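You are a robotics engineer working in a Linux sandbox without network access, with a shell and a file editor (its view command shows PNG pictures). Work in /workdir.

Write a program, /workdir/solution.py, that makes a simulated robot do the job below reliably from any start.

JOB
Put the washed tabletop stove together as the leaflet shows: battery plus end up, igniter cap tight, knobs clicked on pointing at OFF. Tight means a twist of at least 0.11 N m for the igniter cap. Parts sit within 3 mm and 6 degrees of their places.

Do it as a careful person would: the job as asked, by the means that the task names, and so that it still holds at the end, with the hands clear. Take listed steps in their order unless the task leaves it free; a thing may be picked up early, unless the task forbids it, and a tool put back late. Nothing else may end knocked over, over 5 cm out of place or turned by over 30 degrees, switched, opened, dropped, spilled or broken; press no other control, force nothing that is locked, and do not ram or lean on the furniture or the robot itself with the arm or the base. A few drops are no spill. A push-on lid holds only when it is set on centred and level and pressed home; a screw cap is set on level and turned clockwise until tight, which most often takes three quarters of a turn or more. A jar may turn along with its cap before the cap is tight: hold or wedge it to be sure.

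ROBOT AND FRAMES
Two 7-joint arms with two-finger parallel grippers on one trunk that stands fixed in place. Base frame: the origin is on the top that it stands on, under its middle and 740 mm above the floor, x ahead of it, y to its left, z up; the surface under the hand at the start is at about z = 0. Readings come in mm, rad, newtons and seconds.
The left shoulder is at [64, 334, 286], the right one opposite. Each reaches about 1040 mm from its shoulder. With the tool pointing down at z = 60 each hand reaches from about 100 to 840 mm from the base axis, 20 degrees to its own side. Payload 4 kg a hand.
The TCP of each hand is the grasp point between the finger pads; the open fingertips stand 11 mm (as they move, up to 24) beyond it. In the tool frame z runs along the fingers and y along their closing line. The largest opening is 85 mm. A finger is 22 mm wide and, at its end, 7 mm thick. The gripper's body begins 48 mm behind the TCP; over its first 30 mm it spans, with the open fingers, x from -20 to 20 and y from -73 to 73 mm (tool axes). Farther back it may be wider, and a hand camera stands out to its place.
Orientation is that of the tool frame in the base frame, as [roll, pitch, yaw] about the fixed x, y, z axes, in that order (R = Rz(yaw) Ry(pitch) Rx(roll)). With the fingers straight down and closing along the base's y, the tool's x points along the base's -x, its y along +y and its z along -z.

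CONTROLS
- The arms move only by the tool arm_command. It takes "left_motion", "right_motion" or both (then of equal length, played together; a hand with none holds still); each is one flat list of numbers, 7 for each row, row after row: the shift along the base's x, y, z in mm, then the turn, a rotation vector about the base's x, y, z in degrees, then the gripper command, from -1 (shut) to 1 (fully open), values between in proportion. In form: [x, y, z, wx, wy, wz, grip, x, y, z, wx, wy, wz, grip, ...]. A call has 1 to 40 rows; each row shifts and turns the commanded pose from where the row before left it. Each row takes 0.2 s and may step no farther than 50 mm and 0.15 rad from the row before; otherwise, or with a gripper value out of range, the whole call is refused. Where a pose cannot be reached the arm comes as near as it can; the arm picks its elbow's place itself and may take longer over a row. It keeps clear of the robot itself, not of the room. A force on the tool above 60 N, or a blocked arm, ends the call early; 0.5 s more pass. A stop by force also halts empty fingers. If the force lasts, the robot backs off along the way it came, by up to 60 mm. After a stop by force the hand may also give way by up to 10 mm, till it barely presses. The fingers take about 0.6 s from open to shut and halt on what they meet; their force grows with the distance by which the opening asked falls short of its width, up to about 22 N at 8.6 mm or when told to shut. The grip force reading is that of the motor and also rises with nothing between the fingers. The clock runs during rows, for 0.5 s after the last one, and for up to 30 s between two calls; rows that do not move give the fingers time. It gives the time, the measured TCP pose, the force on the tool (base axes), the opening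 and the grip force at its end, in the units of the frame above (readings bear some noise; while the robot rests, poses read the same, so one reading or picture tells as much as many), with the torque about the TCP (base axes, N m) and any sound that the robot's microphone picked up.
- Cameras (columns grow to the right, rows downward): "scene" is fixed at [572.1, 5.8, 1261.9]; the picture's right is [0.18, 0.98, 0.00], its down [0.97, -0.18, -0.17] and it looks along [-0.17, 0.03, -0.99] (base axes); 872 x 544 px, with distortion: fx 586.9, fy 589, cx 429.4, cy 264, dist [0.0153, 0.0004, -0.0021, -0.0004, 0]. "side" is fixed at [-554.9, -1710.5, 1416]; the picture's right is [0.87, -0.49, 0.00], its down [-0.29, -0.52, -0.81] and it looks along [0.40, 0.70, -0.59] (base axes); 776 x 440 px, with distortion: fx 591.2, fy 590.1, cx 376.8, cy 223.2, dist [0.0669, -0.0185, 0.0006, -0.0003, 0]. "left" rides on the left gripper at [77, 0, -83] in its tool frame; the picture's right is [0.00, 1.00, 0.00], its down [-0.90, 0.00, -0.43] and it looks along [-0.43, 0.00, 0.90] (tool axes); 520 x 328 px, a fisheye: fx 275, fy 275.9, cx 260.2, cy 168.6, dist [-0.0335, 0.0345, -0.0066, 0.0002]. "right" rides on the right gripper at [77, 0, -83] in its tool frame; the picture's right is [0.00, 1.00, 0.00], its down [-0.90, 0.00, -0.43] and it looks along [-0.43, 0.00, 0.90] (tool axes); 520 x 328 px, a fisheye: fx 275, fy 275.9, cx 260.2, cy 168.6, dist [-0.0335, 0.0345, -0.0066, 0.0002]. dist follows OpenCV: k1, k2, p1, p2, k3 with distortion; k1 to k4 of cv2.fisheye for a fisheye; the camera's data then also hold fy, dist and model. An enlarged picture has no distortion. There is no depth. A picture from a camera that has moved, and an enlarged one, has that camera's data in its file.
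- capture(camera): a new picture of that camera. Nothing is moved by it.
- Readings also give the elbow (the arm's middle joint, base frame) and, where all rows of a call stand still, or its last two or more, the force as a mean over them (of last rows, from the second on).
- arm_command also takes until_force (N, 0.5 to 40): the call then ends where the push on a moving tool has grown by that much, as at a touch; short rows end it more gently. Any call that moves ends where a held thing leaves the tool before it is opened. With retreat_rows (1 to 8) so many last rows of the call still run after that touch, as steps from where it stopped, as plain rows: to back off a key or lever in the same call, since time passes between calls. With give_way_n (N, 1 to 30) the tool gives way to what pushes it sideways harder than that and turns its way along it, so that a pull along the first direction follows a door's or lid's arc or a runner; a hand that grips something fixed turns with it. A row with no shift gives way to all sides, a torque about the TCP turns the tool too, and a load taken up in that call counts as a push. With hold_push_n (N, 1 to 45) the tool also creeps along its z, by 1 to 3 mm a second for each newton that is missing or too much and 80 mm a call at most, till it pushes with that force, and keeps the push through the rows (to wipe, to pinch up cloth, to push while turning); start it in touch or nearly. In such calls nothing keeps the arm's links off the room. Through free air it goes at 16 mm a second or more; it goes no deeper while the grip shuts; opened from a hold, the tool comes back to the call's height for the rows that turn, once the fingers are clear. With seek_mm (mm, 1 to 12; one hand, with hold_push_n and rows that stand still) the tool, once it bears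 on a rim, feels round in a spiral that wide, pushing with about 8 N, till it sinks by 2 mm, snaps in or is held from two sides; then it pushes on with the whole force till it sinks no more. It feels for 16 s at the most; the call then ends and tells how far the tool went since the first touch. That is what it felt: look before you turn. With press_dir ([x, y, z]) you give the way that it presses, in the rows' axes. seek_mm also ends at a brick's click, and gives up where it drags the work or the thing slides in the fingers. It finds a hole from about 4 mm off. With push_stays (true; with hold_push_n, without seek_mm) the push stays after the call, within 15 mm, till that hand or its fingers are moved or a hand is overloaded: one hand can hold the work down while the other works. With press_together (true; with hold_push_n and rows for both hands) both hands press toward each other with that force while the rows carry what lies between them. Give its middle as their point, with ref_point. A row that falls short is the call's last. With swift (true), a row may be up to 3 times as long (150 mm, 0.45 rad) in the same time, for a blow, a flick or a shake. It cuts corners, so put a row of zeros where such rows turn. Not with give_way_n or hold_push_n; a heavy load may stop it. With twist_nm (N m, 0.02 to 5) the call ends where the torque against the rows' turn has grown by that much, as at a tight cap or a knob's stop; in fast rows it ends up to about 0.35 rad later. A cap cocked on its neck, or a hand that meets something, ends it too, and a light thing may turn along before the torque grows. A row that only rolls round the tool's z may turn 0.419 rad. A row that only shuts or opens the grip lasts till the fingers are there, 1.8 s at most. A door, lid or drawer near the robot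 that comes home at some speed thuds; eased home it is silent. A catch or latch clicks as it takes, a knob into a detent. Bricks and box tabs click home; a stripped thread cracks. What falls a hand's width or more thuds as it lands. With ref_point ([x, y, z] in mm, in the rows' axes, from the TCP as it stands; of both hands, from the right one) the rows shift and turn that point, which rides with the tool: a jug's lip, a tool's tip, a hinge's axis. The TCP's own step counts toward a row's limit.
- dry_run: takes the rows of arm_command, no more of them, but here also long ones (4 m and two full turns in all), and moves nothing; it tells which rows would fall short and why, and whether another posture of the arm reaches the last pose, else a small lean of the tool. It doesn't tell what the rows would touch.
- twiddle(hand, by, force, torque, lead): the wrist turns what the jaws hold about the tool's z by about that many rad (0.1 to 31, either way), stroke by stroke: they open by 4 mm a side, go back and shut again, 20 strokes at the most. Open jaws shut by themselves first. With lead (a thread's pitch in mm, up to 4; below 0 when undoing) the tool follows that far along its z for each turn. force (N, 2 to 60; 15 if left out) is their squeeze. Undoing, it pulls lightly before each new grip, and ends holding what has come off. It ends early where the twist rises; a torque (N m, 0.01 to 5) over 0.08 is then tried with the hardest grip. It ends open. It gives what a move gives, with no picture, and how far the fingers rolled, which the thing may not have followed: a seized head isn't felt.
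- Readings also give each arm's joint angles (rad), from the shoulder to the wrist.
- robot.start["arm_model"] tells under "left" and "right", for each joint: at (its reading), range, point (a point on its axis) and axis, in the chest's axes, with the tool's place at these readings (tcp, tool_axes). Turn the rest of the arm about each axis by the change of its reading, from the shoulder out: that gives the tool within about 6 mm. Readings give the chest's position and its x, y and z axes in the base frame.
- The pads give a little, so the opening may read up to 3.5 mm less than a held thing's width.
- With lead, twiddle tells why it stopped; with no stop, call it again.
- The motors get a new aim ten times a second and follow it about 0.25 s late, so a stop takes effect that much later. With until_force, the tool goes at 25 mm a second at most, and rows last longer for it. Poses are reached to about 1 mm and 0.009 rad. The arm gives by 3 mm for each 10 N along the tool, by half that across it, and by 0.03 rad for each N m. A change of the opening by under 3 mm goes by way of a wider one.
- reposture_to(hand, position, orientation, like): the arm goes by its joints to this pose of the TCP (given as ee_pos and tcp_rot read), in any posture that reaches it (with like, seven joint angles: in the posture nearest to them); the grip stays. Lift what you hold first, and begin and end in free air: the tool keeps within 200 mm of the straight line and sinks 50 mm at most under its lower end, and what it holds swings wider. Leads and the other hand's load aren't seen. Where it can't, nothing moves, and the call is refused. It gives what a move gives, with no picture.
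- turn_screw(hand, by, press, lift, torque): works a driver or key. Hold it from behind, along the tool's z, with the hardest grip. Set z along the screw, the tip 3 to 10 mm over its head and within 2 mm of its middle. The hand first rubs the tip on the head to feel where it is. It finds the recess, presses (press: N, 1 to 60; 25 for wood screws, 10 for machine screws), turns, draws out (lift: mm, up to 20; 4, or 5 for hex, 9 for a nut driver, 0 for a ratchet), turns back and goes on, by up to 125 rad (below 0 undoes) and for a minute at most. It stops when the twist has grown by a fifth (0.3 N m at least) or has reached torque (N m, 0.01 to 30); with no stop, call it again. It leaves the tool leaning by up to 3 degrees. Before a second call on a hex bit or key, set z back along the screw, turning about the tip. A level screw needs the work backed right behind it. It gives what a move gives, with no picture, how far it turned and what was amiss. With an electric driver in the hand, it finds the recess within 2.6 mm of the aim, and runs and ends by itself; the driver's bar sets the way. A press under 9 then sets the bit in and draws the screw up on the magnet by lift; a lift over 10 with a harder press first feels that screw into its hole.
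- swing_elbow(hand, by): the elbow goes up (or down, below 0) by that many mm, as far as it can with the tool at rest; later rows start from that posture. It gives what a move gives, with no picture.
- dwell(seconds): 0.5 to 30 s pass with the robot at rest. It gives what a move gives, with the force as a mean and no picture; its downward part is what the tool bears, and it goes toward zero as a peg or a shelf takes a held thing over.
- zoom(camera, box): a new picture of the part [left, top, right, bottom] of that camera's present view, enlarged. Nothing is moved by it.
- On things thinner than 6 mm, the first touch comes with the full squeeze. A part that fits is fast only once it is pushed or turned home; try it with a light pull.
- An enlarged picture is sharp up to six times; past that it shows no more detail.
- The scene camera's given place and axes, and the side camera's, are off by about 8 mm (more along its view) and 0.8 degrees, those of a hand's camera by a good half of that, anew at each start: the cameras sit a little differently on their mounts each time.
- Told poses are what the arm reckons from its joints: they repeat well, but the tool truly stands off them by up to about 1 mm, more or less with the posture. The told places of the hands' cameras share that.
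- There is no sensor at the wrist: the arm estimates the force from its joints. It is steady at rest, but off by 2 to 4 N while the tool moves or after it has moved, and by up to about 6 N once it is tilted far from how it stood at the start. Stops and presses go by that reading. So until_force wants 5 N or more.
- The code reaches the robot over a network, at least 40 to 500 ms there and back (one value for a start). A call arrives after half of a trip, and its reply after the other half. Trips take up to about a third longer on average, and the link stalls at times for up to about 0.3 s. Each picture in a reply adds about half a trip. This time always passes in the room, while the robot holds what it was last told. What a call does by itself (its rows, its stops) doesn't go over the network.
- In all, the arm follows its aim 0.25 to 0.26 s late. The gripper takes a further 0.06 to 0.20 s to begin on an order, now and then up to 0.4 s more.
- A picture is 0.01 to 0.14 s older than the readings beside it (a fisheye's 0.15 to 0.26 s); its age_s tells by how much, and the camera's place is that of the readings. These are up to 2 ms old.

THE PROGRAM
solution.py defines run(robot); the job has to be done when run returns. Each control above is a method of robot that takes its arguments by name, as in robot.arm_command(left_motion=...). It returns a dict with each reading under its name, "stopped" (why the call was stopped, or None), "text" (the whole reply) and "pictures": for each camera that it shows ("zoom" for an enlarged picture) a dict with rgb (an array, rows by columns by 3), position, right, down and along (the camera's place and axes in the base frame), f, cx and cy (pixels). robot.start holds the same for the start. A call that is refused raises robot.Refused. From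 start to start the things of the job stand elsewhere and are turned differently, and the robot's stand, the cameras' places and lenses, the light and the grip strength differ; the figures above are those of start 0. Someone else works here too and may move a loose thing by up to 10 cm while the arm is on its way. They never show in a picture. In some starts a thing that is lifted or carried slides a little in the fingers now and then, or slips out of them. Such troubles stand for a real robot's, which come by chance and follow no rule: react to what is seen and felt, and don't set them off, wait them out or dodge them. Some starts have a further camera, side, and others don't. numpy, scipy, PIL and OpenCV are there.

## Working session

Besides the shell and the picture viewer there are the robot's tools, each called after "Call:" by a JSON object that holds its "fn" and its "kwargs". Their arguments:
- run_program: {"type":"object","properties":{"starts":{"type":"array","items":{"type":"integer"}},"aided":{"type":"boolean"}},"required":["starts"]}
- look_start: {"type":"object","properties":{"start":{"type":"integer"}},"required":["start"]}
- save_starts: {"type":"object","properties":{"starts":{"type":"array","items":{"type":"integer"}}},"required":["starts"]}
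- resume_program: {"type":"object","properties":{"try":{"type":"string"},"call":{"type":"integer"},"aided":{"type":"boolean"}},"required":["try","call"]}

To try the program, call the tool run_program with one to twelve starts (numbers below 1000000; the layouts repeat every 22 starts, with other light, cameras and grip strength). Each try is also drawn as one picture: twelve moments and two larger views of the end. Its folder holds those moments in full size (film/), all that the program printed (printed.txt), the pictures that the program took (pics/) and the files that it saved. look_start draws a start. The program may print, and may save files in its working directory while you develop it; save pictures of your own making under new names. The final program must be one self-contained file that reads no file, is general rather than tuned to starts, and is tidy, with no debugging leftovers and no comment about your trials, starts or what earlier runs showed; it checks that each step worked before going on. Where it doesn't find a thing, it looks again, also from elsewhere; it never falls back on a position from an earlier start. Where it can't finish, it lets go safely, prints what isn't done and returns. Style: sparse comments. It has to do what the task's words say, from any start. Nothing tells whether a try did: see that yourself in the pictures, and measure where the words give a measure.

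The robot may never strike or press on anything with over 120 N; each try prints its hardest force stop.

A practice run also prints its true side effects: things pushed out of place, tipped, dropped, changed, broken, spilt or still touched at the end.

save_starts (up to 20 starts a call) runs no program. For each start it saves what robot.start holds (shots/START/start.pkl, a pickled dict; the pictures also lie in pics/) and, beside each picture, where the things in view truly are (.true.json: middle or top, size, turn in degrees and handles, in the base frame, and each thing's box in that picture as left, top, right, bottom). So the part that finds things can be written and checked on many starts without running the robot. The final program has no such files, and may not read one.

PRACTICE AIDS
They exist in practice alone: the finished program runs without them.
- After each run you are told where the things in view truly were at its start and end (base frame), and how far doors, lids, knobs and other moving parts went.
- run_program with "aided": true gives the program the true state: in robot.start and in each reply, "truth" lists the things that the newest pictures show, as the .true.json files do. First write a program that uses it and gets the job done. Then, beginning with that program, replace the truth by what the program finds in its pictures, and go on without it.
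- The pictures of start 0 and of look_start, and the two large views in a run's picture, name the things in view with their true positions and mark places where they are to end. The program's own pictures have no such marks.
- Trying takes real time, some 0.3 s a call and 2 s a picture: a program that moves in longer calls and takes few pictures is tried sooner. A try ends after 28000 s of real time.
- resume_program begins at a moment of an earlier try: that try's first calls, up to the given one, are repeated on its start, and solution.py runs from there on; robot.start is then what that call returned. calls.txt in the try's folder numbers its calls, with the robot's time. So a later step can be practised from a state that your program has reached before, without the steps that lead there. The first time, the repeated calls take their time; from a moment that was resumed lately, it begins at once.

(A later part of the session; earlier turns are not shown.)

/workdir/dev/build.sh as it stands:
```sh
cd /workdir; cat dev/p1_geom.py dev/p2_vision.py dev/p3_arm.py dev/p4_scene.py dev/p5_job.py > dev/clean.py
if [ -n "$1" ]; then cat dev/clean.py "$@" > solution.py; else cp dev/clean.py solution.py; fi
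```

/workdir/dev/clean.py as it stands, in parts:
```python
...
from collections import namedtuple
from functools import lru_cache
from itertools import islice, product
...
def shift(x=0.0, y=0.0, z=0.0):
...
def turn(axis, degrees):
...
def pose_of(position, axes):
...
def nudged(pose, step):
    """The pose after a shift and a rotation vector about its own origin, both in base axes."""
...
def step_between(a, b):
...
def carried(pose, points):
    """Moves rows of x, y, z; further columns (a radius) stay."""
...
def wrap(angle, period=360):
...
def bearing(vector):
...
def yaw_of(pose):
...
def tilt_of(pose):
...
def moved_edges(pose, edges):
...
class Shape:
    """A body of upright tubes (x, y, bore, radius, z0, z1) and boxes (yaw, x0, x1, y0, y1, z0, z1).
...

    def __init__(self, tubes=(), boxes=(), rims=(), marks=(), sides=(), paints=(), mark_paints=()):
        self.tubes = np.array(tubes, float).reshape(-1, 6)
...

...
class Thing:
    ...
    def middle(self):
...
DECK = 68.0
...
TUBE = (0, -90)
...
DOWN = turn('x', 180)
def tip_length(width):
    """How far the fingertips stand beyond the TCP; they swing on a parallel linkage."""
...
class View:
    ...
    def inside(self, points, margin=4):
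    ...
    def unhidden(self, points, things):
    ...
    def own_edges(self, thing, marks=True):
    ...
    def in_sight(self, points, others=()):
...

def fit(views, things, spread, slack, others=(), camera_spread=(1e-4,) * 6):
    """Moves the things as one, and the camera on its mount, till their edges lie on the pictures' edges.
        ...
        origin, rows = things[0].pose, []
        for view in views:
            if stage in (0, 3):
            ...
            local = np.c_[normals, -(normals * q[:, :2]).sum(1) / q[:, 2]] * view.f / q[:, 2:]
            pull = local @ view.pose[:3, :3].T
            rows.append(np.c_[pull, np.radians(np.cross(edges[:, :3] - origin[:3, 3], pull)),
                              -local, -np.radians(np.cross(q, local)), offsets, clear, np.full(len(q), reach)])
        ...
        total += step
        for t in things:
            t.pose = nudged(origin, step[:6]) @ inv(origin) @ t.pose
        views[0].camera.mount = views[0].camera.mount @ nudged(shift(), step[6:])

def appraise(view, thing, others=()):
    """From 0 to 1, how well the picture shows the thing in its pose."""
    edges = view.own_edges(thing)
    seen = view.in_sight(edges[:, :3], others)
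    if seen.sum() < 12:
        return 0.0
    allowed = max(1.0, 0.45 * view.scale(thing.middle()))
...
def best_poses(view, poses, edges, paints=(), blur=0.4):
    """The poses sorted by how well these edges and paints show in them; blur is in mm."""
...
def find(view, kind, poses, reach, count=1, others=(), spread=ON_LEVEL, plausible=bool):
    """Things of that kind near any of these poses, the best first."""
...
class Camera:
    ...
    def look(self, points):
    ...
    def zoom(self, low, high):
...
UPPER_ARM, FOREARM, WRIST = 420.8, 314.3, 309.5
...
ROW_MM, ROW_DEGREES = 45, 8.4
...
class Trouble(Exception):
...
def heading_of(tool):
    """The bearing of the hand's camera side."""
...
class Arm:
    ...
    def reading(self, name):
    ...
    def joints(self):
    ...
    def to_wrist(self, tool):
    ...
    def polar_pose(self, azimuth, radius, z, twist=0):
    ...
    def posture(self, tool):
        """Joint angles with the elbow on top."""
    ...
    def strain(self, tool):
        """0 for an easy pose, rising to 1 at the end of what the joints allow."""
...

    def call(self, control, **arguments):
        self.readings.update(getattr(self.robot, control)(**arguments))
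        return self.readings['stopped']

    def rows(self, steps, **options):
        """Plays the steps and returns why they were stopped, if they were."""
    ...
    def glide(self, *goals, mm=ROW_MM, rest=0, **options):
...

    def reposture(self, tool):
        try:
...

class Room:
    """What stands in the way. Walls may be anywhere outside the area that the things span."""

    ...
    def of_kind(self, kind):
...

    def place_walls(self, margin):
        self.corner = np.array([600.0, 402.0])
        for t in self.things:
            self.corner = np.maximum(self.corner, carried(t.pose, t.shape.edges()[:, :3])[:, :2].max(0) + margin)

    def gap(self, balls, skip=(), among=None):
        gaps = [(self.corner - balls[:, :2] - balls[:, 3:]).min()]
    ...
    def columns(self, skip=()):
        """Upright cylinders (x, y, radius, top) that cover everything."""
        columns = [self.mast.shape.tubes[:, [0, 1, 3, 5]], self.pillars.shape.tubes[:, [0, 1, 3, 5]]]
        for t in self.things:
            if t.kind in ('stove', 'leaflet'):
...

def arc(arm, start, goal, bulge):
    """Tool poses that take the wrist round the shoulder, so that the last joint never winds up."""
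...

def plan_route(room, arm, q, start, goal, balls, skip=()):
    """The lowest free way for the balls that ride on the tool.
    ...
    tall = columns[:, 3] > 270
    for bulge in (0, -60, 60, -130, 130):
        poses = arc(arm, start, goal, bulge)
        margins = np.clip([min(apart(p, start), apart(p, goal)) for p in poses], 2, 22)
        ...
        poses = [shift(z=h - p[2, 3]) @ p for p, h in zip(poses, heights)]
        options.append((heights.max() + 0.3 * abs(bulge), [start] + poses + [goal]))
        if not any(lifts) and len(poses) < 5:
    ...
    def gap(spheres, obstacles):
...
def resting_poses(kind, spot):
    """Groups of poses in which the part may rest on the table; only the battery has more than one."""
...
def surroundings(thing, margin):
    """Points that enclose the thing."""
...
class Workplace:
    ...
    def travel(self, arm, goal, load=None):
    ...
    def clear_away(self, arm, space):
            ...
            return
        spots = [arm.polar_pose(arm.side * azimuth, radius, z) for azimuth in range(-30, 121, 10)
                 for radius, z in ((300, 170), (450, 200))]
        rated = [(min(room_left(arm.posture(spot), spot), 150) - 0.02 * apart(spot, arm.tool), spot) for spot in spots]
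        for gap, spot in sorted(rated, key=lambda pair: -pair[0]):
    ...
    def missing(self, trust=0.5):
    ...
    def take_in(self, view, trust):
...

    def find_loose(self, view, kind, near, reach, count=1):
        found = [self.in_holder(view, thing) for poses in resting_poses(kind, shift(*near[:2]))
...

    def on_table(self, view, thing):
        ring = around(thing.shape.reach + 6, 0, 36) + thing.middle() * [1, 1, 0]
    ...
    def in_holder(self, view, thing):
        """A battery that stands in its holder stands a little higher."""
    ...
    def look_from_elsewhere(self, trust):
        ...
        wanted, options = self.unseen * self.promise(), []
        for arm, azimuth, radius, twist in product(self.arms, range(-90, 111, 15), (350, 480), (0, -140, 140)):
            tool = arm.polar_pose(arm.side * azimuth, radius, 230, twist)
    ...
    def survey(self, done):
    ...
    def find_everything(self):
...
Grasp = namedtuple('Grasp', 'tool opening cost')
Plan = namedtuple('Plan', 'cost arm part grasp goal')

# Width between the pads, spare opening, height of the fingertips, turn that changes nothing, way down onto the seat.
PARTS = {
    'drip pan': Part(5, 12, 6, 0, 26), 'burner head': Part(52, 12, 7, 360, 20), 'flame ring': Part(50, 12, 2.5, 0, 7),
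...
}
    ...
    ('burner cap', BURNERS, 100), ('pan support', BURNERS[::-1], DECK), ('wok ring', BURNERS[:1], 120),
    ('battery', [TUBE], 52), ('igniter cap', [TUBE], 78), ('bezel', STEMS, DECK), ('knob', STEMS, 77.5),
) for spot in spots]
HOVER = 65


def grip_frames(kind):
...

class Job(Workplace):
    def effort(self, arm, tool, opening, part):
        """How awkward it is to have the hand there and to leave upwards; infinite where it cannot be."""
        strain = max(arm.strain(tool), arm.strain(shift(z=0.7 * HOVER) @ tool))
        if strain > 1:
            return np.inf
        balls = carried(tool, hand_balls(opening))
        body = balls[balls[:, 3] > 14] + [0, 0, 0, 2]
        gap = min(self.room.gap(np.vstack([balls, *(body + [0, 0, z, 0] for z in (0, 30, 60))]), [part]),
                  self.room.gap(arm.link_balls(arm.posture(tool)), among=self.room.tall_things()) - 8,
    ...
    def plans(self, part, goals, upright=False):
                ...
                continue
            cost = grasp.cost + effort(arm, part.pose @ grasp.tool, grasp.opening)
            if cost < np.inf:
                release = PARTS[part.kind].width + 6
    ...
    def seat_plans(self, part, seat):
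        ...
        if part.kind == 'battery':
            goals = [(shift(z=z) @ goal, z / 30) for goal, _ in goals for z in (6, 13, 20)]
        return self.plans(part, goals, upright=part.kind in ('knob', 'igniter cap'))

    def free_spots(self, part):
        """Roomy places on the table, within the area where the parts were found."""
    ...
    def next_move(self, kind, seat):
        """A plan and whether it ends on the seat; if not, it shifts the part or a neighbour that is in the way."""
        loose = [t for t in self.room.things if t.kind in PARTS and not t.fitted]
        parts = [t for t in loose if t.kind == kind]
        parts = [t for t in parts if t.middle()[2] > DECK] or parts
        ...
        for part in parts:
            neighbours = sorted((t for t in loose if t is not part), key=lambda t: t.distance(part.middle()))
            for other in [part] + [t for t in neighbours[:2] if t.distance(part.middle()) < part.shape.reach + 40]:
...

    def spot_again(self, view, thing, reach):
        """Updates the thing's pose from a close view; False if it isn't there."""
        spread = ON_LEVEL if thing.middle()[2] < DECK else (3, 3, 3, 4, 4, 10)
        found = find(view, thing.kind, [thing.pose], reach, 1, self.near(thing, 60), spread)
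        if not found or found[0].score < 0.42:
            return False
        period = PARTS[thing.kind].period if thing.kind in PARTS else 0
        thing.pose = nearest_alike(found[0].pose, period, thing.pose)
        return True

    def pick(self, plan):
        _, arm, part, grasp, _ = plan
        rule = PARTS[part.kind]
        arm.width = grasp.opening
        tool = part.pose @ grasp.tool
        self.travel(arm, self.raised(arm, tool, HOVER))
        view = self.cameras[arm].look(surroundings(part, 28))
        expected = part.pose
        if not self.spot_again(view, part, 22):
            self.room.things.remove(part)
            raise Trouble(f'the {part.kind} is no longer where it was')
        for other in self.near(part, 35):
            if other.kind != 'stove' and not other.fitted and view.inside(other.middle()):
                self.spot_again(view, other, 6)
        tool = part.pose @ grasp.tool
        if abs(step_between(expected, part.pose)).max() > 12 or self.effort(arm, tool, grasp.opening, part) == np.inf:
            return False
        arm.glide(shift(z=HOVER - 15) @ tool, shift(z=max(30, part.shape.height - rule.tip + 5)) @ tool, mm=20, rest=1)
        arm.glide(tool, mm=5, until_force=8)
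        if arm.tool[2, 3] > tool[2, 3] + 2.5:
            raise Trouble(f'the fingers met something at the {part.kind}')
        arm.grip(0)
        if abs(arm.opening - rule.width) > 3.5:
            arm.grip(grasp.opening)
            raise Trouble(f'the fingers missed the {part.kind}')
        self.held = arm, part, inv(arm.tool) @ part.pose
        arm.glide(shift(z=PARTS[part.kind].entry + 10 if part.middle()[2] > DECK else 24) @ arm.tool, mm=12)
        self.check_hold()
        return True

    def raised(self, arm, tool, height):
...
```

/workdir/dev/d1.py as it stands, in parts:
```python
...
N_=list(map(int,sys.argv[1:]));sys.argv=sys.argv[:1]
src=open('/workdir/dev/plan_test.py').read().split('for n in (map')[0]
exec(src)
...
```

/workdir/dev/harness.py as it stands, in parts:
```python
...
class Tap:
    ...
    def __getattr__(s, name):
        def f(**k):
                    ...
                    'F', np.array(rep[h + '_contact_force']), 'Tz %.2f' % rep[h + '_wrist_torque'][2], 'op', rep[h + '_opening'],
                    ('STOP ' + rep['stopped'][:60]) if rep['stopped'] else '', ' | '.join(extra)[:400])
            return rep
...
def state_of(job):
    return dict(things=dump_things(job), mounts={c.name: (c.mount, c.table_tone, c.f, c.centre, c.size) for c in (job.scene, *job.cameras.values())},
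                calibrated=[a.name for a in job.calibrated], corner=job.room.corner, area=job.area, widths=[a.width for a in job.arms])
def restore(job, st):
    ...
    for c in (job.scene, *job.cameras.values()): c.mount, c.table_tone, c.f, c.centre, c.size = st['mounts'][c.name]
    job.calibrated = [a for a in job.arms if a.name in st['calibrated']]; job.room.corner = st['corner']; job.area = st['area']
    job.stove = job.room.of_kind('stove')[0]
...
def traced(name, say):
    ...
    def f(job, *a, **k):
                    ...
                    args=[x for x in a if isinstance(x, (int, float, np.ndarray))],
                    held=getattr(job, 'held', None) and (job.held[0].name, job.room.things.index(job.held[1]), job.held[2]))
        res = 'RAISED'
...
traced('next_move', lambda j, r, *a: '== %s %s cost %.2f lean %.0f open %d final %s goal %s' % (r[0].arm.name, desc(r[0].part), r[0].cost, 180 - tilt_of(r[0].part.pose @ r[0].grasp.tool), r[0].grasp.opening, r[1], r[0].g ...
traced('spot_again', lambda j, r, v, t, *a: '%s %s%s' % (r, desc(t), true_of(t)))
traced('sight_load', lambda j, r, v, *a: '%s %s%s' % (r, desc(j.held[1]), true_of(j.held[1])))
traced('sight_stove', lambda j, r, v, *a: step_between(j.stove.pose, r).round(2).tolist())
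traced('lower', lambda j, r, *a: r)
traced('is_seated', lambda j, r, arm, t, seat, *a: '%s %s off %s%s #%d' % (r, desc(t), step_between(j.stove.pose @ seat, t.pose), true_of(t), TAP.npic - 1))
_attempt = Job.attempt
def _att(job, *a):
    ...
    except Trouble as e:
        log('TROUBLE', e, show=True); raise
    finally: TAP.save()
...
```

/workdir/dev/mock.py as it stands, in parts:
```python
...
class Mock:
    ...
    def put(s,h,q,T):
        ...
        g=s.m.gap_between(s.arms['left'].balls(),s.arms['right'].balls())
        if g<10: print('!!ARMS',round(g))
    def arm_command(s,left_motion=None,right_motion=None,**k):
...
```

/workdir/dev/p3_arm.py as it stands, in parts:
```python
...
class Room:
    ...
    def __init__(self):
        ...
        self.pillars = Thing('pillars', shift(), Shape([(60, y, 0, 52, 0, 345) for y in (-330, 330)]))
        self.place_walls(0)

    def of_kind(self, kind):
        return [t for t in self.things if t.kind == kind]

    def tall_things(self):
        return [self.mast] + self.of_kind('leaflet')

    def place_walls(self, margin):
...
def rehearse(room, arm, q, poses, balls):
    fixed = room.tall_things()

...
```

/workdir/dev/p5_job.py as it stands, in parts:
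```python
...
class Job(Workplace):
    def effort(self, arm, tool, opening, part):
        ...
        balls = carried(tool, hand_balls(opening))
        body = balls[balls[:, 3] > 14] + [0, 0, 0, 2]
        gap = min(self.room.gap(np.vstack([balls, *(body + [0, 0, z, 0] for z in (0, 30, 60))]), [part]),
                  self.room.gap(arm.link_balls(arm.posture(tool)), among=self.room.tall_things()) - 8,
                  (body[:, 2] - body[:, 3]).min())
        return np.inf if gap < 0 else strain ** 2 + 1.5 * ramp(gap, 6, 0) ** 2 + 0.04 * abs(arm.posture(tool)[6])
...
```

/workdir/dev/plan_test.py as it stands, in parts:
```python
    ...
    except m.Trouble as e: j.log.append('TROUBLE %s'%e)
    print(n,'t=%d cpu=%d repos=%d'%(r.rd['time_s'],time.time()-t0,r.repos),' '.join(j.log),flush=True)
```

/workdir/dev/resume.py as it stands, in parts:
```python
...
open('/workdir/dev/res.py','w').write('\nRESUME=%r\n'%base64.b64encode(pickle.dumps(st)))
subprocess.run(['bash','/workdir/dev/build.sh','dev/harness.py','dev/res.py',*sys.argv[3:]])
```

```bash
cd /workdir; python3 - <<'EOF'
def sub(s,a,b,new): 
    i=s.index(a);j=s.index(b,i) if b else len(s);return s[:i]+new+s[j:]
# ---- vision: fit in a chosen frame, appraise
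s=open('dev/p2_vision.py').read()
s=sub(s,"def fit(views","        for view in views:",'''def fit(views, things, spread, slack, others=(), camera_spread=(1e-4,) * 6, frame=None):
    """Moves the things as one, and the camera on its mount, till their edges lie on the pictures' edges.

    The spreads tell how unsure each of the frame's six freedoms is; slack is how many mm the edges may be off.
    """
    prior = 1 / np.r_[spread, camera_spread].astype(float) ** 2
    origin = shift(*things[0].pose[:3, 3]) if frame is None else frame
    total, seen = np.zeros(12), {}
    for stage, share in enumerate((1, 0.6, 0.35, 0.15, 0)):
        rows = []
''')
s=s.replace("""            pull = local @ view.pose[:3, :3].T
            rows.append(np.c_[pull, np.radians(np.cross(edges[:, :3] - origin[:3, 3], pull)),""","""            pull = local @ view.pose[:3, :3].T @ origin[:3, :3]
            rows.append(np.c_[pull, np.radians(np.cross(seen[view][:, :3], pull)),""")
s=s.replace("""        for t in things:
            t.pose = nudged(origin, step[:6]) @ inv(origin) @ t.pose
""","""        motion = origin @ nudged(shift(), step[:6]) @ inv(origin)
        origin = motion @ origin
        for t in things:
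            t.pose = motion @ t.pose
""")
s=s.replace("""    edges = view.own_edges(thing)
    seen = view.in_sight(edges[:, :3], others)
    if seen.sum() < 12:""","""    edges = view.own_edges(thing)
    edges = edges[view.unhidden(edges[:, :3], others)]
    seen = view.in_sight(edges[:, :3])
    if seen.sum() < 20:""")
open('dev/p2_vision.py','w').write(s)

# ---- arms
s=open('dev/p3_arm.py').read()
s=sub(s,"    def call(self","    def rows(",'''    def call(self, control, **arguments):
        self.readings.update({'heard': '', **getattr(self.robot, control)(**arguments)})
        return self.readings['stopped']

''')
s=sub(s,"    def reposture(self","class Room",'''    def roll(self, degrees):
        """Turns the hand clockwise about its own axis."""
        count = int(abs(degrees) / 20) + 1
        return self.rows([np.r_[0, 0, 0, self.tool[:3, 2] * degrees / count]] * count)

    def reposture(self, tool):
        return self.call('reposture_to', hand=self.name, position=tool[:3, 3].tolist(),
                         orientation=Rotation.from_matrix(tool[:3, :3]).as_euler('xyz').tolist(),
                         like=(self.posture(tool) * self.signs).tolist())


''')
s=s.replace("count = int(abs(degrees) / 20) + 1","count = int(abs(degrees) / ROW_DEGREES) + 1")
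s=sub(s,'    """What stands in the way.',"    def __init__",'''    """What stands in the way. Outside the area that the things span there may be walls, or clutter on the right."""

''')
s=sub(s,"    def place_walls","    def gap(",'''    def place_walls(self, margin):
        points = np.vstack([(600, 402), (0, -402)]
                           + [carried(t.pose, t.shape.edges()[:, :3])[:, :2] + margin for t in self.things])
        self.corner, self.right_edge = points.max(0), points[:, 1].min() - 2 * margin

''')
s=s.replace("""self.pillars.shape.tubes[:, [0, 1, 3, 5]]]
""","""self.pillars.shape.tubes[:, [0, 1, 3, 5]],
                   [(300, self.right_edge - 10040, 10000, 140)]]
""")
s=sub(s,"def arc(arm","def plan_route",'''def arc(arm, start, goal, cruise):
    """Tool poses that take the wrist round the shoulder, at the cruise radius if there is one.

    This way the last joint never winds up.
    """
    ends = []
    for tool in (start, goal):
        w, heading = arm.to_wrist(tool), heading_of(tool)
        lean = step_between(DOWN, turn('z', -heading) @ tool)[3:]
        ends.append(np.r_[bearing(w), norm(w[:2]), tool[2, 3], wrap(heading - bearing(w)), lean])
    stops = np.linspace(*ends, 8)[[0, 1, 6, 7] if cruise else [0, 7]]
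    stops[1:-1, 1] = cruise
    poses = [start]
    for a, b in zip(stops, stops[1:]):
        change = b - a
        length = np.hypot(np.radians(change[0]) * (a[1] + b[1]) / 2, change[1])
        count = int(max(length / 36, np.hypot(change[0] + change[3], norm(change[4:])) / 8)) + 1
        for azimuth, radius, z, twist, *lean in np.linspace(a, b, count + 1)[1:]:
            tool = turn('z', azimuth + twist) @ nudged(DOWN, np.r_[0, 0, 0, lean])
            tool[:3, 3] = *(arm.polar_pose(azimuth, radius, 0)[:2, 3] + WRIST * tool[:2, 2]), z
            poses.append(tool)
    return poses


''')
s=s.replace("""    for bulge in (0, -60, 60, -130, 130):
        poses = arc(arm, start, goal, bulge)""","""    for cruise in (0, 290, 350, 410, 470, 530):
        poses = arc(arm, start, goal, cruise)""").replace("heights.max() + 0.3 * abs(bulge)","heights.max() + 8 * len(poses)")
open('dev/p3_arm.py','w').write(s)

s=open('dev/p4_scene.py').read()
s=s.replace("for azimuth in range(-30, 121, 10)","for azimuth in range(-30, 91, 10)").replace("((300, 170), (450, 200))","((300, 190), (400, 200), (520, 200))").replace("spot), 150) - 0.02","spot), 110) - 0.04")
s=s.replace("range(-90, 111, 15), (350, 480)","range(-90, 91, 15), (350, 480)")
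open('dev/p4_scene.py','w').write(s)

s=open('dev/p5_job.py').read()
s=s.replace("('igniter cap', [TUBE], 78)","('igniter cap', [TUBE], 79.4)").replace("HOVER = 65\n","HOVER = 65\nTHREAD_PITCH, THREAD_LENGTH, TIGHT = 2, 6, 0.11\n")
s=s.replace('''class Job(Workplace):
''','''class Job(Workplace):
    def __init__(self, robot):
        super().__init__(robot)
        self.plan, self.held, self.source, self.failed = None, None, None, []

    def loose(self):
        return [t for t in self.room.things if t.kind in PARTS and not t.fitted]

''')
s=s.replace("""            cost = grasp.cost + effort(arm, part.pose @ grasp.tool, grasp.opening)
""","""            cost = grasp.cost + effort(arm, part.pose @ grasp.tool, grasp.opening) + 0.3 * sum(
                old.arm is arm and norm(step_between(old.grasp.tool, grasp.tool)) < 25 for old in self.failed)
""")
s=s.replace("""            goals = [(shift(z=z) @ goal, z / 30) for goal, _ in goals for z in (6, 13, 20)]
""","""            goals = [(shift(z=z) @ goal, z / 30) for goal, _ in goals for z in (6, 13, 20)]
        if part.kind == 'igniter cap':
            goals = [(shift(z=THREAD_LENGTH) @ goal, 0) for goal, _ in goals]
""")
s=s.replace("""        loose = [t for t in self.room.things if t.kind in PARTS and not t.fitted]
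        parts = [t for t in loose if t.kind == kind]""","""        parts = [t for t in self.loose() if t.kind == kind]""").replace("(t for t in loose if t is not part)","(t for t in self.loose() if t is not part)")
s=sub(s,"    def spot_again(self",None,'''    def spot_again(self, view, thing, reach):
        """Updates the thing's pose from a close view; False if it isn't there."""
        if thing.middle()[2] > DECK:
            found = find(view, thing.kind, [thing.pose], reach, 1, self.near(thing, 60), (3, 3, 3, 4, 4, 10))
        else:
            found = self.find_loose(view, thing.kind, thing.middle(), reach, others=self.near(thing, 150))
        if not found or found[0].score < 0.42:
            return False
        period = PARTS[thing.kind].period if thing.kind in PARTS else 0
        thing.pose = nearest_alike(found[0].pose, period, thing.pose)
        return True

    def raised(self, arm, tool, height):
        return next((shift(z=z) @ tool for z in np.linspace(height, 0, 8) if arm.strain(shift(z=z) @ tool) < 1.1), tool)

    def pick(self, plan):
        """Takes the part up; False if it lies so differently that a new plan is needed."""
        _, arm, part, grasp, _ = plan
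        rule, expected = PARTS[part.kind], part.pose
        arm.width = grasp.opening
        self.travel(arm, self.raised(arm, part.pose @ grasp.tool, HOVER))
        view = self.cameras[arm].look(surroundings(part, 28))
        if not self.spot_again(view, part, 22):
            raise Trouble(f'the {part.kind} is no longer where it was')
        for other in self.near(part, 35):
            if other.kind != 'stove' and not other.fitted and view.inside(other.middle()):
                self.spot_again(view, other, 6)
        tool = part.pose @ grasp.tool
        if abs(step_between(expected, part.pose)).max() > 12 or self.effort(arm, tool, grasp.opening, part) == np.inf:
            return False
        arm.glide(shift(z=max(30, part.shape.height - rule.tip + 5)) @ tool, mm=20, rest=1)
        arm.glide(tool, mm=5, until_force=8)
        if arm.tool[2, 3] > tool[2, 3] + 2.5:
            raise Trouble(f'the fingers met something at the {part.kind}')
        arm.grip(0)
        if abs(arm.opening - rule.width) > 3.5:
            arm.grip(grasp.opening)
            raise Trouble(f'the fingers missed the {part.kind}')
        self.held, self.source = Hold(arm, part, inv(arm.tool) @ part.pose), part.pose
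        if part.middle()[2] < DECK:
            arm.glide(shift(z=24) @ arm.tool, mm=12)
        elif arm.glide(shift(z=rule.entry + 8) @ arm.tool, mm=5, until_force=10):
            self.let_go()
            raise Trouble(f'the {part.kind} does not come off the stove')
        self.check_hold()
        return True

    def check_hold(self):
        arm, part, grip = self.held
        part.pose = arm.tool @ grip
        if arm.opening < max(2, PARTS[part.kind].width - 12):
            self.held = None
            raise Trouble(f'the {part.kind} slipped out of the fingers')

    def sight_load(self, view):
        """Measures how the part lies in the fingers, where it may have slid."""
        arm, part, grip = self.held
        part.pose = arm.tool @ grip
        pads = arm.tool @ shift(z=tip_length(arm.opening) - 6)
        slid = [pads @ shift(x, 0, z) @ turn('y', pitch) @ inv(pads) @ part.pose
                for x, z, pitch in product(np.arange(-12, 12.1, 1.5), np.arange(-4.5, 12.1, 1.5), range(-24, 25, 3))]
        edges = view.own_edges(part)
        edges = moved_edges(inv(part.pose), edges[view.in_sight(edges[:, :3])])
        options = []
        for pose in [part.pose, *best_poses(view, slid, edges[::len(edges) // 120 + 1], blur=0.7)[:12:4]]:
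            option = Thing(part.kind, pose)
            fit([view], [option], (2, 0.5, 1.5, 1, 2, 3) if options else (0.7, 0.5, 0.4, 0.5, 0.6, 3), 2.5, frame=pads)
            option.score = appraise(view, option) + (0 if options else 0.04)
            options.append(option)
        best = max(options, key=lambda option: option.score)
        if best.score < 0.35:
            raise Trouble(f'the {part.kind} does not lie in the fingers as it should')
        part.pose = best.pose
        self.held = Hold(arm, part, inv(arm.tool) @ part.pose)

    def sight_stove(self, view, part):
        """The stove's pose as this view has it, which cancels the arm's own small error there."""
        group = [Thing(t.kind, t.pose) for t in (self.stove, *(t for t in self.room.things if t.fitted))]
        fit([view], group, (0.7, 0.7, 0.3, 0.01, 0.01, 0.05), 1.8, [part])
        return group[0].pose

    def lower(self, tool, entry):
        """Lowers the held part till it bears; gives how far the hand stays above the tool pose."""
        arm = self.held.arm
        arm.glide(shift(z=entry + 4) @ tool, mm=12, rest=2)
        self.check_hold()
        arm.glide(shift(z=entry + 1) @ tool, shift(z=-2) @ tool, mm=4.5, until_force=8)
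        self.check_hold()
        return arm.tool[2, 3] - tool[2, 3]

    def set_down(self, goal):
        arm, part, grip = self.held
        self.travel(arm, self.raised(arm, shift(z=15) @ goal @ inv(grip), 25), part)
        self.check_hold()
        with suppress(Trouble):
            self.sight_load(self.cameras[arm].look(surroundings(part, 15)))
        self.lower(goal @ inv(self.held.grip), 20)
        self.let_go()
        part.pose = goal

    def set_on_seat(self, goal):
        arm, part, grip = self.held
        rule = PARTS[part.kind]
        allowed = 6 if part.kind == 'knob' else 1.8
        self.travel(arm, self.raised(arm, shift(z=rule.entry + 8) @ goal @ inv(grip), 17), part)
        for feeling in (0, 3, 4):
            self.check_hold()
            view = self.cameras[arm].look(np.vstack([surroundings(part, 12), surroundings(Thing(part.kind, goal), 22)]))
            self.sight_load(view)
            seen = self.sight_stove(view, part) @ inv(self.stove.pose) @ goal
            tool = nearest_alike(seen, rule.period, part.pose) @ inv(self.held.grip)
            if self.lower(tool, rule.entry) > allowed and feeling:
                arm.rows([np.zeros(6)] * 3, hold_push_n=9, seek_mm=feeling, press_dir=[0, 0, -1])
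                self.check_hold()
            if arm.tool[2, 3] - tool[2, 3] < allowed:
                return
            arm.glide(self.raised(arm, shift(z=rule.entry + 8) @ tool, 10), mm=8, rest=2)
        raise Trouble(f'the {part.kind} does not go down onto its seat')

    def let_go(self):
        arm, part, grip = self.held
        part.pose, self.held = arm.tool @ grip, None
        arm.grip(max(arm.opening, PARTS[part.kind].width + 7))
        arm.glide(shift(z=15) @ arm.tool, self.raised(arm, arm.tool, HOVER), mm=25, rest=2)

    def click_on(self, arm):
        """Pushes the knob home till it is heard to snap on, or holds against a light pull."""
        for force in (10, 16, 24):
            heard = arm.readings['heard']
            arm.glide(shift(z=-force * 1.5) @ arm.tool, mm=2, until_force=force)
            if 'snap' in f"{heard} {arm.readings['heard']}":
                return
            home = arm.tool
            arm.glide(shift(z=3) @ home, rest=2)
            if arm.tool[2, 3] < home[2, 3] + 1.2:
                return
        raise Trouble('the knob does not click on')

    def twist_borne(self, arm):
        """Turns the cap on with the hardest grip; gives the twist at which the pads slide round it."""
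        arm.grip(0)
        twists = []
        for _ in range(9):
            arm.roll(4)
            twists.append(arm.reading('wrist_torque')[2])
        arm.grip(arm.opening + 12)
        return np.mean(twists[2:])

    def screw_on(self, arm):
        start, last_joint, turned = arm.tool, min(arm.joints[6], 2.0), 0
        for _ in range(3):
            arm.call('twiddle', hand=arm.name, by=22, force=15, torque=0.2, lead=THREAD_PITCH)
            arm.width = arm.opening
            turned += arm.readings['fingers rolled'] / (2 * np.pi)
            if turned > 0.75 * THREAD_LENGTH / THREAD_PITCH:
                arm.roll(np.degrees(last_joint - arm.joints[6]))
                arm.glide(pose_of(start[:3, 3] - [0, 0, THREAD_LENGTH], arm.tool[:3, :3]))
                if self.twist_borne(arm) > 1.4 * TIGHT:
                    return
        arm.call('twiddle', hand=arm.name, by=-25, force=20, lead=-THREAD_PITCH)
        arm.grip(0)
        raise Trouble('the igniter cap does not screw down tight')

    def is_seated(self, view, part, seat):
        home = nearest_alike(self.sight_stove(view, part) @ seat, PARTS[part.kind].period, part.pose)
        others, options = self.near(part, 60), [Thing(part.kind, home), Thing(part.kind, part.pose)]
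        for option in options:
            fit([view], [option], (1, 1, 1, 1.5, 1.5, 5), 2, others)
            option.score = appraise(view, option, others)
        best = options[options[1].score > options[0].score + 0.05]
        part.pose = best.pose
        off = step_between(home, best.pose)
        return best.score > 0.4 and norm(off[:3]) < 2.2 and norm(off[3:5]) < 3.5 and (
            abs(off[5]) < 4.5 or not PARTS[part.kind].period)

    def attempt(self, kind, seat):
        """Makes one move towards seating a part of that kind; tells whether one is seated."""
        if kind in self.missing():
            self.unseen[:] = True
            if not self.survey(lambda: kind not in self.missing()):
                raise Trouble(f'a {kind} is not to be seen')
        self.plan, final = self.next_move(kind, seat)
        _, arm, part, _, goal = self.plan
        if not self.pick(self.plan):
            return False
        if not final:
            self.set_down(goal)
            return False
        self.set_on_seat(goal)
        fasten = {'knob': self.click_on, 'igniter cap': self.screw_on}.get(kind)
        if fasten:
            fasten(arm)
        self.let_go()
        if self.is_seated(self.cameras[arm].look(surroundings(part, 25)), part, seat) or fasten:
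            part.pose = nearest_alike(self.stove.pose @ seat, PARTS[kind].period, part.pose)
            part.fitted, part.score = True, 9
        return part.fitted

    def recover(self):
        """Brings the hand clear and empty, and looks afresh at what lies under it."""
        if not self.plan:
            return
        _, arm, part, _, _ = self.plan
        self.failed.append(self.plan)
        if self.held:
            with suppress(Trouble):
                self.check_hold()
        if self.held:
            arm.glide(self.raised(arm, arm.tool, 30), mm=8, until_force=12)
            self.set_down(self.source if self.source[2, 3] < 60 else self.free_spots(part)[0] @ turn('z', yaw_of(part.pose)))
        arm.glide(self.raised(arm, arm.tool, max(20, 200 - arm.tool[2, 3])), mm=25)
        arm.width = 85
        arm.rows([np.zeros(6)] * 4)
        if part in self.room.things:
            self.room.things.remove(part)
        self.take_in(self.cameras[arm].zoom((0, 0), self.cameras[arm].size), 0.6)

    def fit_part(self, kind, seat):
        self.failed = []
        for _ in range(8):
            self.plan = None
            try:
                if self.attempt(kind, seat):
                    return
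            except (Trouble, self.robot.Refused) as trouble:
                print(f'Trying again: {trouble}.')
                self.recover()
        raise Trouble(f'the {kind} could not be fitted')

    def withdraw(self):
        if self.held:
            with suppress(Trouble):
                self.held.arm.glide(shift(z=25 - self.held.arm.tool[2, 3]) @ self.held.arm.tool, mm=5, until_force=6)
            self.let_go()
        for arm in self.arms:
            arm.glide(self.raised(arm, arm.tool, max(0, 230 - arm.tool[2, 3])), mm=25)

    def work(self):
        steps = list(STEPS)
        try:
            self.find_everything()
            while steps:
                self.fit_part(*steps[0])
                steps.pop(0)
        except (Trouble, self.robot.Refused) as trouble:
            print(f'Giving up: {trouble}. Not fitted: {", ".join(kind for kind, _ in steps)}.')
        self.withdraw()


def run(robot):
    Job(robot).work()
''')
s=s.replace("Plan = namedtuple('Plan', 'cost arm part grasp goal')\n","Plan = namedtuple('Plan', 'cost arm part grasp goal')\nHold = namedtuple('Hold', 'arm part grip')\n")
open('dev/p5_job.py','w').write(s)

s=open('dev/p4_scene.py').read()
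s=sub(s,"    def find_loose","    def on_table",'''    def find_loose(self, view, kind, near, reach, count=1, others=()):
        others = others or self.room.of_kind('stove')
        found = [self.in_holder(view, thing) for poses in resting_poses(kind, shift(*near[:2]))
                 for thing in find(view, kind, poses, reach, count, others,
                                   plausible=lambda guess: reach < 30 or self.on_table(view, guess))]
        return sorted(found, key=lambda t: -t.score)

''')
open('dev/p4_scene.py','w').write(s)
s=open('dev/p1_geom.py').read()
s=s.replace("from functools","from contextlib import suppress\nfrom functools");open('dev/p1_geom.py','w').write(s)
s=open('dev/harness.py').read()
s=s.replace("corner=job.room.corner,","corner=job.room.corner, edge=job.room.right_edge,").replace("job.room.corner = st['corner'];","job.room.corner = st['corner']; job.room.right_edge = st.get('edge', -500);")
s=s.replace("traced('is_seated', lambda j, r, arm, t, seat, *a: '%s %s off %s%s #%d' % (r, desc(t), step_between(j.stove.pose @ seat, t.pose), true_of(t), TAP.npic - 1))",
"traced('is_seated', lambda j, r, v, t, seat, *a: '%s %s sc %.2f off %s%s' % (r, t.kind, appraise(v, t, j.near(t, 60)), step_between(nearest_alike(j.stove.pose @ seat, PARTS[t.kind].period, t.pose), t.pose), true_of(t)))\ntraced('twist_borne', lambda j, r, *a: r)")
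s=s.replace("traced('sight_load', lambda j, r, v, *a: '%s %s%s' % (r, desc(j.held[1]), true_of(j.held[1])))",
"traced('sight_load', lambda j, r, v, *a: '%s %s sc %.2f t%.1f slid %s%s' % (r or '', j.held[1].kind, appraise(v, j.held[1]), tilt_of(j.held[1].pose), step_between(inv(j.plan.grasp.tool), j.held[2]), true_of(j.held[1])))")
s=s.replace("'%s %s%s' % (r, desc(t), true_of(t)))","'%s %s sc %.2f%s' % (r, desc(t), appraise(v, t, j.near(t, 150)), true_of(t)))")
s=s.replace("log('TROUBLE', e, show=True)","log('TROUBLE', e)").replace("held=getattr(job, 'held', None) and (job.held[0].name, job.room.things.index(job.held[1]), job.held[2]))","held=job.held and (job.held[0].name, job.room.things.index(job.held[1]), job.held[2]))")
s=s.replace("' | '.join(extra)[:400])","' | '.join(l for l in extra if not l.startswith('stopped'))[:400])")
open('dev/harness.py','w').write(s)
s=open('dev/mock.py').read()
s=s.replace("if g<10: print('!!ARMS',round(g))","s.least=min(getattr(s,'least',999),g)")
open('dev/mock.py','w').write(s)
s=open('dev/plan_test.py').read()
s=s.replace("'t=%d cpu=%d repos=%d'%(r.rd['time_s'],time.time()-t0,r.repos)","'t=%d cpu=%d repos=%d arms=%d'%(r.rd['time_s'],time.time()-t0,r.repos,r.least)").replace("' '.join(j.log)","' '.join(l for l in j.log if len(l)>8 or l[5:]>'0.4')")
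open('dev/plan_test.py','w').write(s)
EOF
cat > dev/pt.sh <<'EOF'
cd /workdir; cat dev/p1_geom.py dev/p2_vision.py dev/p3_arm.py dev/p4_scene.py dev/p5_job.py > dev/clean.py
(timeout 550 python3 dev/plan_test.py $(seq 0 2 21) > /tmp/a.txt 2>&1 &  timeout 550 python3 dev/plan_test.py $(seq 1 2 21) > /tmp/b.txt 2>&1; wait); cat /tmp/a.txt /tmp/b.txt | sort -n -s | uniq -c | cut -c 6-
EOF
bash dev/pt.sh
```

```text
 1 0 t=379 cpu=16 repos=1 arms=50 sup:L0.5/12 bez:R1.3/32 **kno:L0.5/12
 1 1 t=362 cpu=15 repos=0 arms=28 hea:R0.4/12 bez:L1.0/12 **kno:L0.4
 1 2 t=234 cpu=13 repos=1 arms=3 pan:L0.6/22 hea:R0.4/12 TROUBLE the left arm is in the way
 1 3 t=338 cpu=15 repos=1 arms=-4 kno:R0.7
 1 4 t=370 cpu=25 repos=1 arms=-10 hea:R0.4/12 rin:R0.3/12 rin:L0.4/12 bat:R2.5/45 bez:R1.1/12 bez:R1.0/22 **kno:R0.1
 1 5 t=375 cpu=16 repos=2 arms=20 hea:L0.4/12 rin:R1.2/32 bat:R0.6/12 bez:R0.7/12 **kno:L1.2/22
 1 6 t=347 cpu=13 repos=0 arms=15 hea:L0.5/12 bez:L0.9/12 **kno:L0.8 kno:R0.7
 1 7 t=387 cpu=22 repos=0 arms=14 hea:L0.4/12 hea:L0.7/12 sup:L0.4/12 bat:R0.7/12 bez:R0.7/12 **kno:L0.3
 1 8 t=335 cpu=12 repos=0 arms=41 sup:L0.6/12 bez:R0.6
 1 9 t=381 cpu=19 repos=0 arms=-31 sup:L0.5/12 bez:R0.8/12 **kno:L0.2
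 1 10 t=373 cpu=18 repos=2 arms=-8 hea:R0.4/12 hea:R1.9/42n sup:L0.5/12 bat:R0.9/22 **kno:L0.3
 1 11 t=328 cpu=17 repos=0 arms=-32 pan:L0.4/12 hea:R0.9/32 rin:R0.4/12 bat:R0.6/12 bez:L0.7/12 kno:R0.9
 1 12 t=332 cpu=14 repos=0 arms=3 hea:L0.7/22 rin:L0.3/12 rin:L0.4/12 cap:L0.4/12 bez:L0.5
 1 13 t=339 cpu=13 repos=1 arms=26 bez:R0.5
 1 14 t=356 cpu=15 repos=0 arms=24 hea:R0.5/12 sup:L0.4/12 bat:R2.0/45 **kno:L0.8/12
 1 15 t=359 cpu=16 repos=1 arms=24 bez:L0.8/12 **kno:L0.7/12
 1 16 t=370 cpu=15 repos=1 arms=-9 rin:L0.4/12 **kno:L0.6
 1 17 t=331 cpu=13 repos=0 arms=26 hea:L0.4/12 kno:R0.8
 1 18 t=327 cpu=20 repos=1 arms=29 hea:R0.9/32 rin:R0.6/12 cap:R0.4/12 bat:R0.7/12 bez:R1.1/22
 1 19 t=356 cpu=17 repos=1 arms=-11 pan:L0.6/12 hea:L0.4/12 bez:R0.7/12 bez:L1.3/12 **kno:R1.7/32
 1 20 t=335 cpu=12 repos=0 arms=40 bez:L1.1/12 bez:L1.2/22 kno:R0.5
 1 21 t=330 cpu=12 repos=0 arms=35 hea:L0.7/22 sup:L0.4/12 bez:R1.0/22 kno:R1.0
```

```bash
cd /workdir; python3 - <<'EOF'
s=open('dev/p3_arm.py').read()
s=s.replace("""    def tall_things(self):
        return [self.mast] + self.of_kind('leaflet')
""","""    def tall_things(self, arm):
        return [self.mast, self.parked[-arm.side]] + self.of_kind('leaflet')
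""").replace("room.tall_things()","room.tall_things(arm)")
s=s.replace("""        self.place_walls(0)

""","""        self.parked = {side: Thing('upper arm', shift(60, 330 * side), Shape(
            [(0, side * z / 4, 0, 60, 225 + z, 325 + z) for z in range(0, 400, 50)])) for side in (-1, 1)}
        self.place_walls(0)

""")
open('dev/p3_arm.py','w').write(s)
s=open('dev/p5_job.py').read()
s=s.replace("""self.room.gap(arm.link_balls(arm.posture(tool)), among=self.room.tall_things()) - 8,
""","""self.room.gap(np.vstack([links, body]), among=self.room.tall_things(arm)),
""").replace("""        body = balls[balls[:, 3] > 14] + [0, 0, 0, 2]
""","""        body, links = balls[balls[:, 3] > 14] + [0, 0, 0, 2], arm.link_balls(arm.posture(tool)) + [0, 0, 0, 8]
""")
open('dev/p5_job.py','w').write(s)
s=open('dev/mock.py').read()
s=s.replace("s.least=min(getattr(s,'least',999),g)","""
        if g<getattr(s,'least',999): s.least=g;s.where=(h,[(x.tool[:3,3].round(),x.joints.round(1)) for x in s.arms.values()])""")
open('dev/mock.py','w').write(s)
s=open('dev/plan_test.py').read()
s+="    if r.least<8: print(n,r.where)\n"
open('dev/plan_test.py','w').write(s)
EOF
bash dev/build.sh dev/harness.py; (bash dev/pt.sh > /tmp/pt.txt 2>&1 &)
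```

```text
(no output)
```

Call:
{"fn": "run_program", "kwargs": {"starts": [0,4,10], "aided": true}}

```text
start 0: the program ran to its end; ended at 1388 s after 560 calls; force stops 0; side effects: none; picture: runs/013_start0/film.png
truly, at the start (base frame, mm): tabletop stove middle [329.0, 124.0, 46.0], turned -89.0 degrees; drip pan middle [242.0, 618.0, 8.0], turned 3.0 degrees; burner head middle [122.0, -79.0, 13.0], turned -179.0 degrees; flame ring middle [454.0, -165.0, 7.0], turned 64.0 degrees; burner cap middle [330.0, -150.0, 6.0], turned -83.0 degrees; pan support middle [194.0, 444.0, 30.0], turned -81.0 degrees; knob bezel middle [117.0, -451.0, 5.0], turned -170.0 degrees; drip pan middle [443.0, 646.0, 8.0], turned -113.0 degrees; burner head middle [192.0, -236.0, 13.0], turned 89.0 degrees; flame ring middle [367.0, -248.0, 7.0], turned -84.0 degrees; burner cap middle [470.0, -256.0, 6.0], turned -82.0 degrees; pan support middle [429.0, 459.0, 30.0], turned 84.0 degrees; knob bezel middle [441.0, -443.0, 5.0], turned -64.0 degrees; wok ring middle [621.0, -205.0, 20.0], turned 10.0 degrees; battery middle [438.0, -340.0, 25.0], turned -166.0 degrees; stove knob middle [256.0, -351.0, 14.0], turned 25.0 degrees
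truly, at the end (base frame, mm): tabletop stove middle [329.0, 124.0, 46.0], turned -89.0 degrees; drip pan middle [357.0, 229.0, 76.0], turned -101.0 degrees; burner head middle [357.0, 229.0, 86.0], turned -89.0 degrees; flame ring middle [362.0, 20.0, 100.0], turned 64.0 degrees; burner cap middle [357.0, 228.0, 106.0], turned -52.0 degrees; pan support middle [357.0, 229.0, 98.0], turned -179.0 degrees; knob bezel middle [117.0, -451.0, 5.0], turned -170.0 degrees; drip pan middle [361.0, 20.0, 76.0], turned 157.0 degrees; burner head middle [361.0, 20.0, 86.0], turned -89.0 degrees; flame ring middle [357.0, 229.0, 100.0], turned -39.0 degrees; burner cap middle [362.0, 20.0, 106.0], turned -51.0 degrees; pan support middle [361.0, 19.0, 98.0], turned 1.0 degrees; knob bezel middle [441.0, -443.0, 5.0], turned -64.0 degrees; wok ring middle [357.0, 229.0, 140.0], turned 1.0 degrees; battery middle [239.0, 123.0, 77.0], turned -108.0 degrees; stove knob middle [256.0, -351.0, 14.0], turned 25.0 degrees
Trying again: the fingers missed the drip pan.
Trying again: the left arm was stopped: stopped in row 3 (left hand): the held thing left the tool; the commanded pose is now the measured one.
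Trying again: the battery is no longer where it was.
Trying again: a battery is not to be seen.
Trying again: a battery is not to be seen.
Trying again: a battery is not to be seen.
Trying again: a battery is not to be seen.
Trying again: a battery is not to be seen.
Trying again: a battery is not to be seen.
Giving up: the battery could not be fitted. Not fitted: battery, igniter cap, bezel, bezel, knob, knob.
560  1388 END cpu 313 pics 254

start 4: the program ran to its end; ended at 163 s after 72 calls; force stops 0; side effects: ts stove is still touched; picture: runs/013_start4/film.png
truly, at the start (base frame, mm): tabletop stove middle [280.0, -87.0, 46.0], turned 1.0 degrees; drip pan middle [289.0, 333.0, 8.0], turned 165.0 degrees; burner head middle [169.0, -585.0, 13.0], turned -44.0 degrees; flame ring middle [276.0, -481.0, 7.0], turned 25.0 degrees; burner cap middle [265.0, -325.0, 6.0], turned -89.0 degrees; pan support middle [269.0, 169.0, 30.0], turned 91.0 degrees; knob bezel middle [200.0, -489.0, 5.0], turned -94.0 degrees; drip pan middle [474.0, 356.0, 8.0], turned 4.0 degrees; burner head middle [455.0, -343.0, 13.0], turned 29.0 degrees; flame ring middle [183.0, -391.0, 7.0], turned -121.0 degrees; burner cap middle [368.0, -463.0, 6.0], turned 60.0 degrees; pan support middle [587.0, 170.0, 30.0], turned -85.0 degrees; knob bezel middle [10.0, -641.0, 5.0], turned -73.0 degrees; wok ring middle [575.0, -530.0, 20.0], turned 173.0 degrees; battery middle [312.0, -687.0, 7.0], turned -53.0 degrees; stove knob middle [279.0, -591.0, 14.0], turned -25.0 degrees
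truly, at the end (base frame, mm): tabletop stove middle [281.0, -134.0, 46.0], turned 9.0 degrees; drip pan middle [173.0, -60.0, 85.0], turned 166.0 degrees; burner head middle [169.0, -585.0, 13.0], turned -44.0 degrees; flame ring middle [276.0, -481.0, 7.0], turned 25.0 degrees; burner cap middle [265.0, -325.0, 6.0], turned -89.0 degrees; pan support middle [232.0, 47.0, 30.0], turned 99.0 degrees; knob bezel middle [200.0, -489.0, 5.0], turned -94.0 degrees; drip pan middle [379.0, -87.0, 76.0], turned -31.0 degrees; burner head middle [455.0, -343.0, 13.0], turned 29.0 degrees; flame ring middle [183.0, -391.0, 7.0], turned -121.0 degrees; burner cap middle [368.0, -463.0, 6.0], turned 60.0 degrees; pan support middle [587.0, 170.0, 30.0], turned -85.0 degrees; knob bezel middle [10.0, -641.0, 5.0], turned -73.0 degrees; wok ring middle [575.0, -530.0, 20.0], turned 173.0 degrees; battery middle [312.0, -687.0, 7.0], turned -53.0 degrees; stove knob middle [279.0, -591.0, 14.0], turned -25.0 degrees
Trying again: the drip pan does not go down onto its seat.
 67   155 REFUSED reposture_to it found no way there; nothing moved
Giving up: it found no way there; nothing moved. Not fitted: drip pan, burner head, burner head, flame ring, flame ring, burner cap, burner cap, pan support, pan support, wok ring, battery, igniter cap, bezel, bezel, knob, knob.
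 72   163 END cpu 32 pics 25

start 10: the program ran to its end; ended at 1150 s after 506 calls; force stops 0; side effects: none; picture: runs/013_start10/film.png
truly, at the start (base frame, mm): tabletop stove middle [327.0, 215.0, 46.0], turned -90.0 degrees; drip pan middle [214.0, 710.0, 8.0], turned 124.0 degrees; burner head middle [154.0, 256.0, 13.0], turned 5.0 degrees; flame ring middle [217.0, -58.0, 7.0], turned -99.0 degrees; burner cap middle [315.0, -60.0, 6.0], turned 8.0 degrees; pan support middle [111.0, 501.0, 30.0], turned 90.0 degrees; knob bezel middle [179.0, -305.0, 5.0], turned -100.0 degrees; drip pan middle [479.0, 732.0, 8.0], turned -172.0 degrees; burner head middle [149.0, 156.0, 13.0], turned -100.0 degrees; flame ring middle [290.0, -140.0, 7.0], turned -69.0 degrees; burner cap middle [380.0, -155.0, 6.0], turned 95.0 degrees; pan support middle [437.0, 546.0, 30.0], turned 105.0 degrees; knob bezel middle [504.0, -282.0, 5.0], turned 15.0 degrees; wok ring middle [565.0, -111.0, 20.0], turned 174.0 degrees; battery middle [261.0, -308.0, 25.0], turned 97.0 degrees; stove knob middle [235.0, -230.0, 14.0], turned -5.0 degrees
truly, at the end (base frame, mm): tabletop stove middle [327.0, 215.0, 46.0], turned -90.0 degrees; drip pan middle [357.0, 320.0, 76.0], turned 51.0 degrees; burner head middle [357.0, 110.0, 86.0], turned -89.0 degrees; flame ring middle [357.0, 110.0, 100.0], turned -100.0 degrees; burner cap middle [357.0, 319.0, 106.0], turned 68.0 degrees; pan support middle [357.0, 320.0, 98.0], turned 0.0 degrees; knob bezel middle [179.0, -305.0, 5.0], turned -100.0 degrees; drip pan middle [357.0, 110.0, 76.0], turned 113.0 degrees; burner head middle [357.0, 320.0, 86.0], turned -90.0 degrees; flame ring middle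 [358.0, 320.0, 100.0], turned -11.0 degrees; burner cap middle [357.0, 110.0, 106.0], turned 125.0 degrees; pan support middle [358.0, 110.0, 98.0], turned 0.0 degrees; knob bezel middle [504.0, -282.0, 5.0], turned 15.0 degrees; wok ring middle [357.0, 320.0, 140.0], turned 90.0 degrees; battery middle [238.0, 216.0, 77.0], turned 98.0 degrees; stove knob middle [235.0, -230.0, 14.0], turned -5.0 degrees
Trying again: the battery is no longer where it was.
Trying again: a battery is not to be seen.
Trying again: a battery is not to be seen.
Trying again: a battery is not to be seen.
Trying again: a battery is not to be seen.
Trying again: a battery is not to be seen.
Trying again: a battery is not to be seen.
Giving up: the battery could not be fitted. Not fitted: battery, igniter cap, bezel, bezel, knob, knob.
506  1150 END cpu 281 pics 266
```

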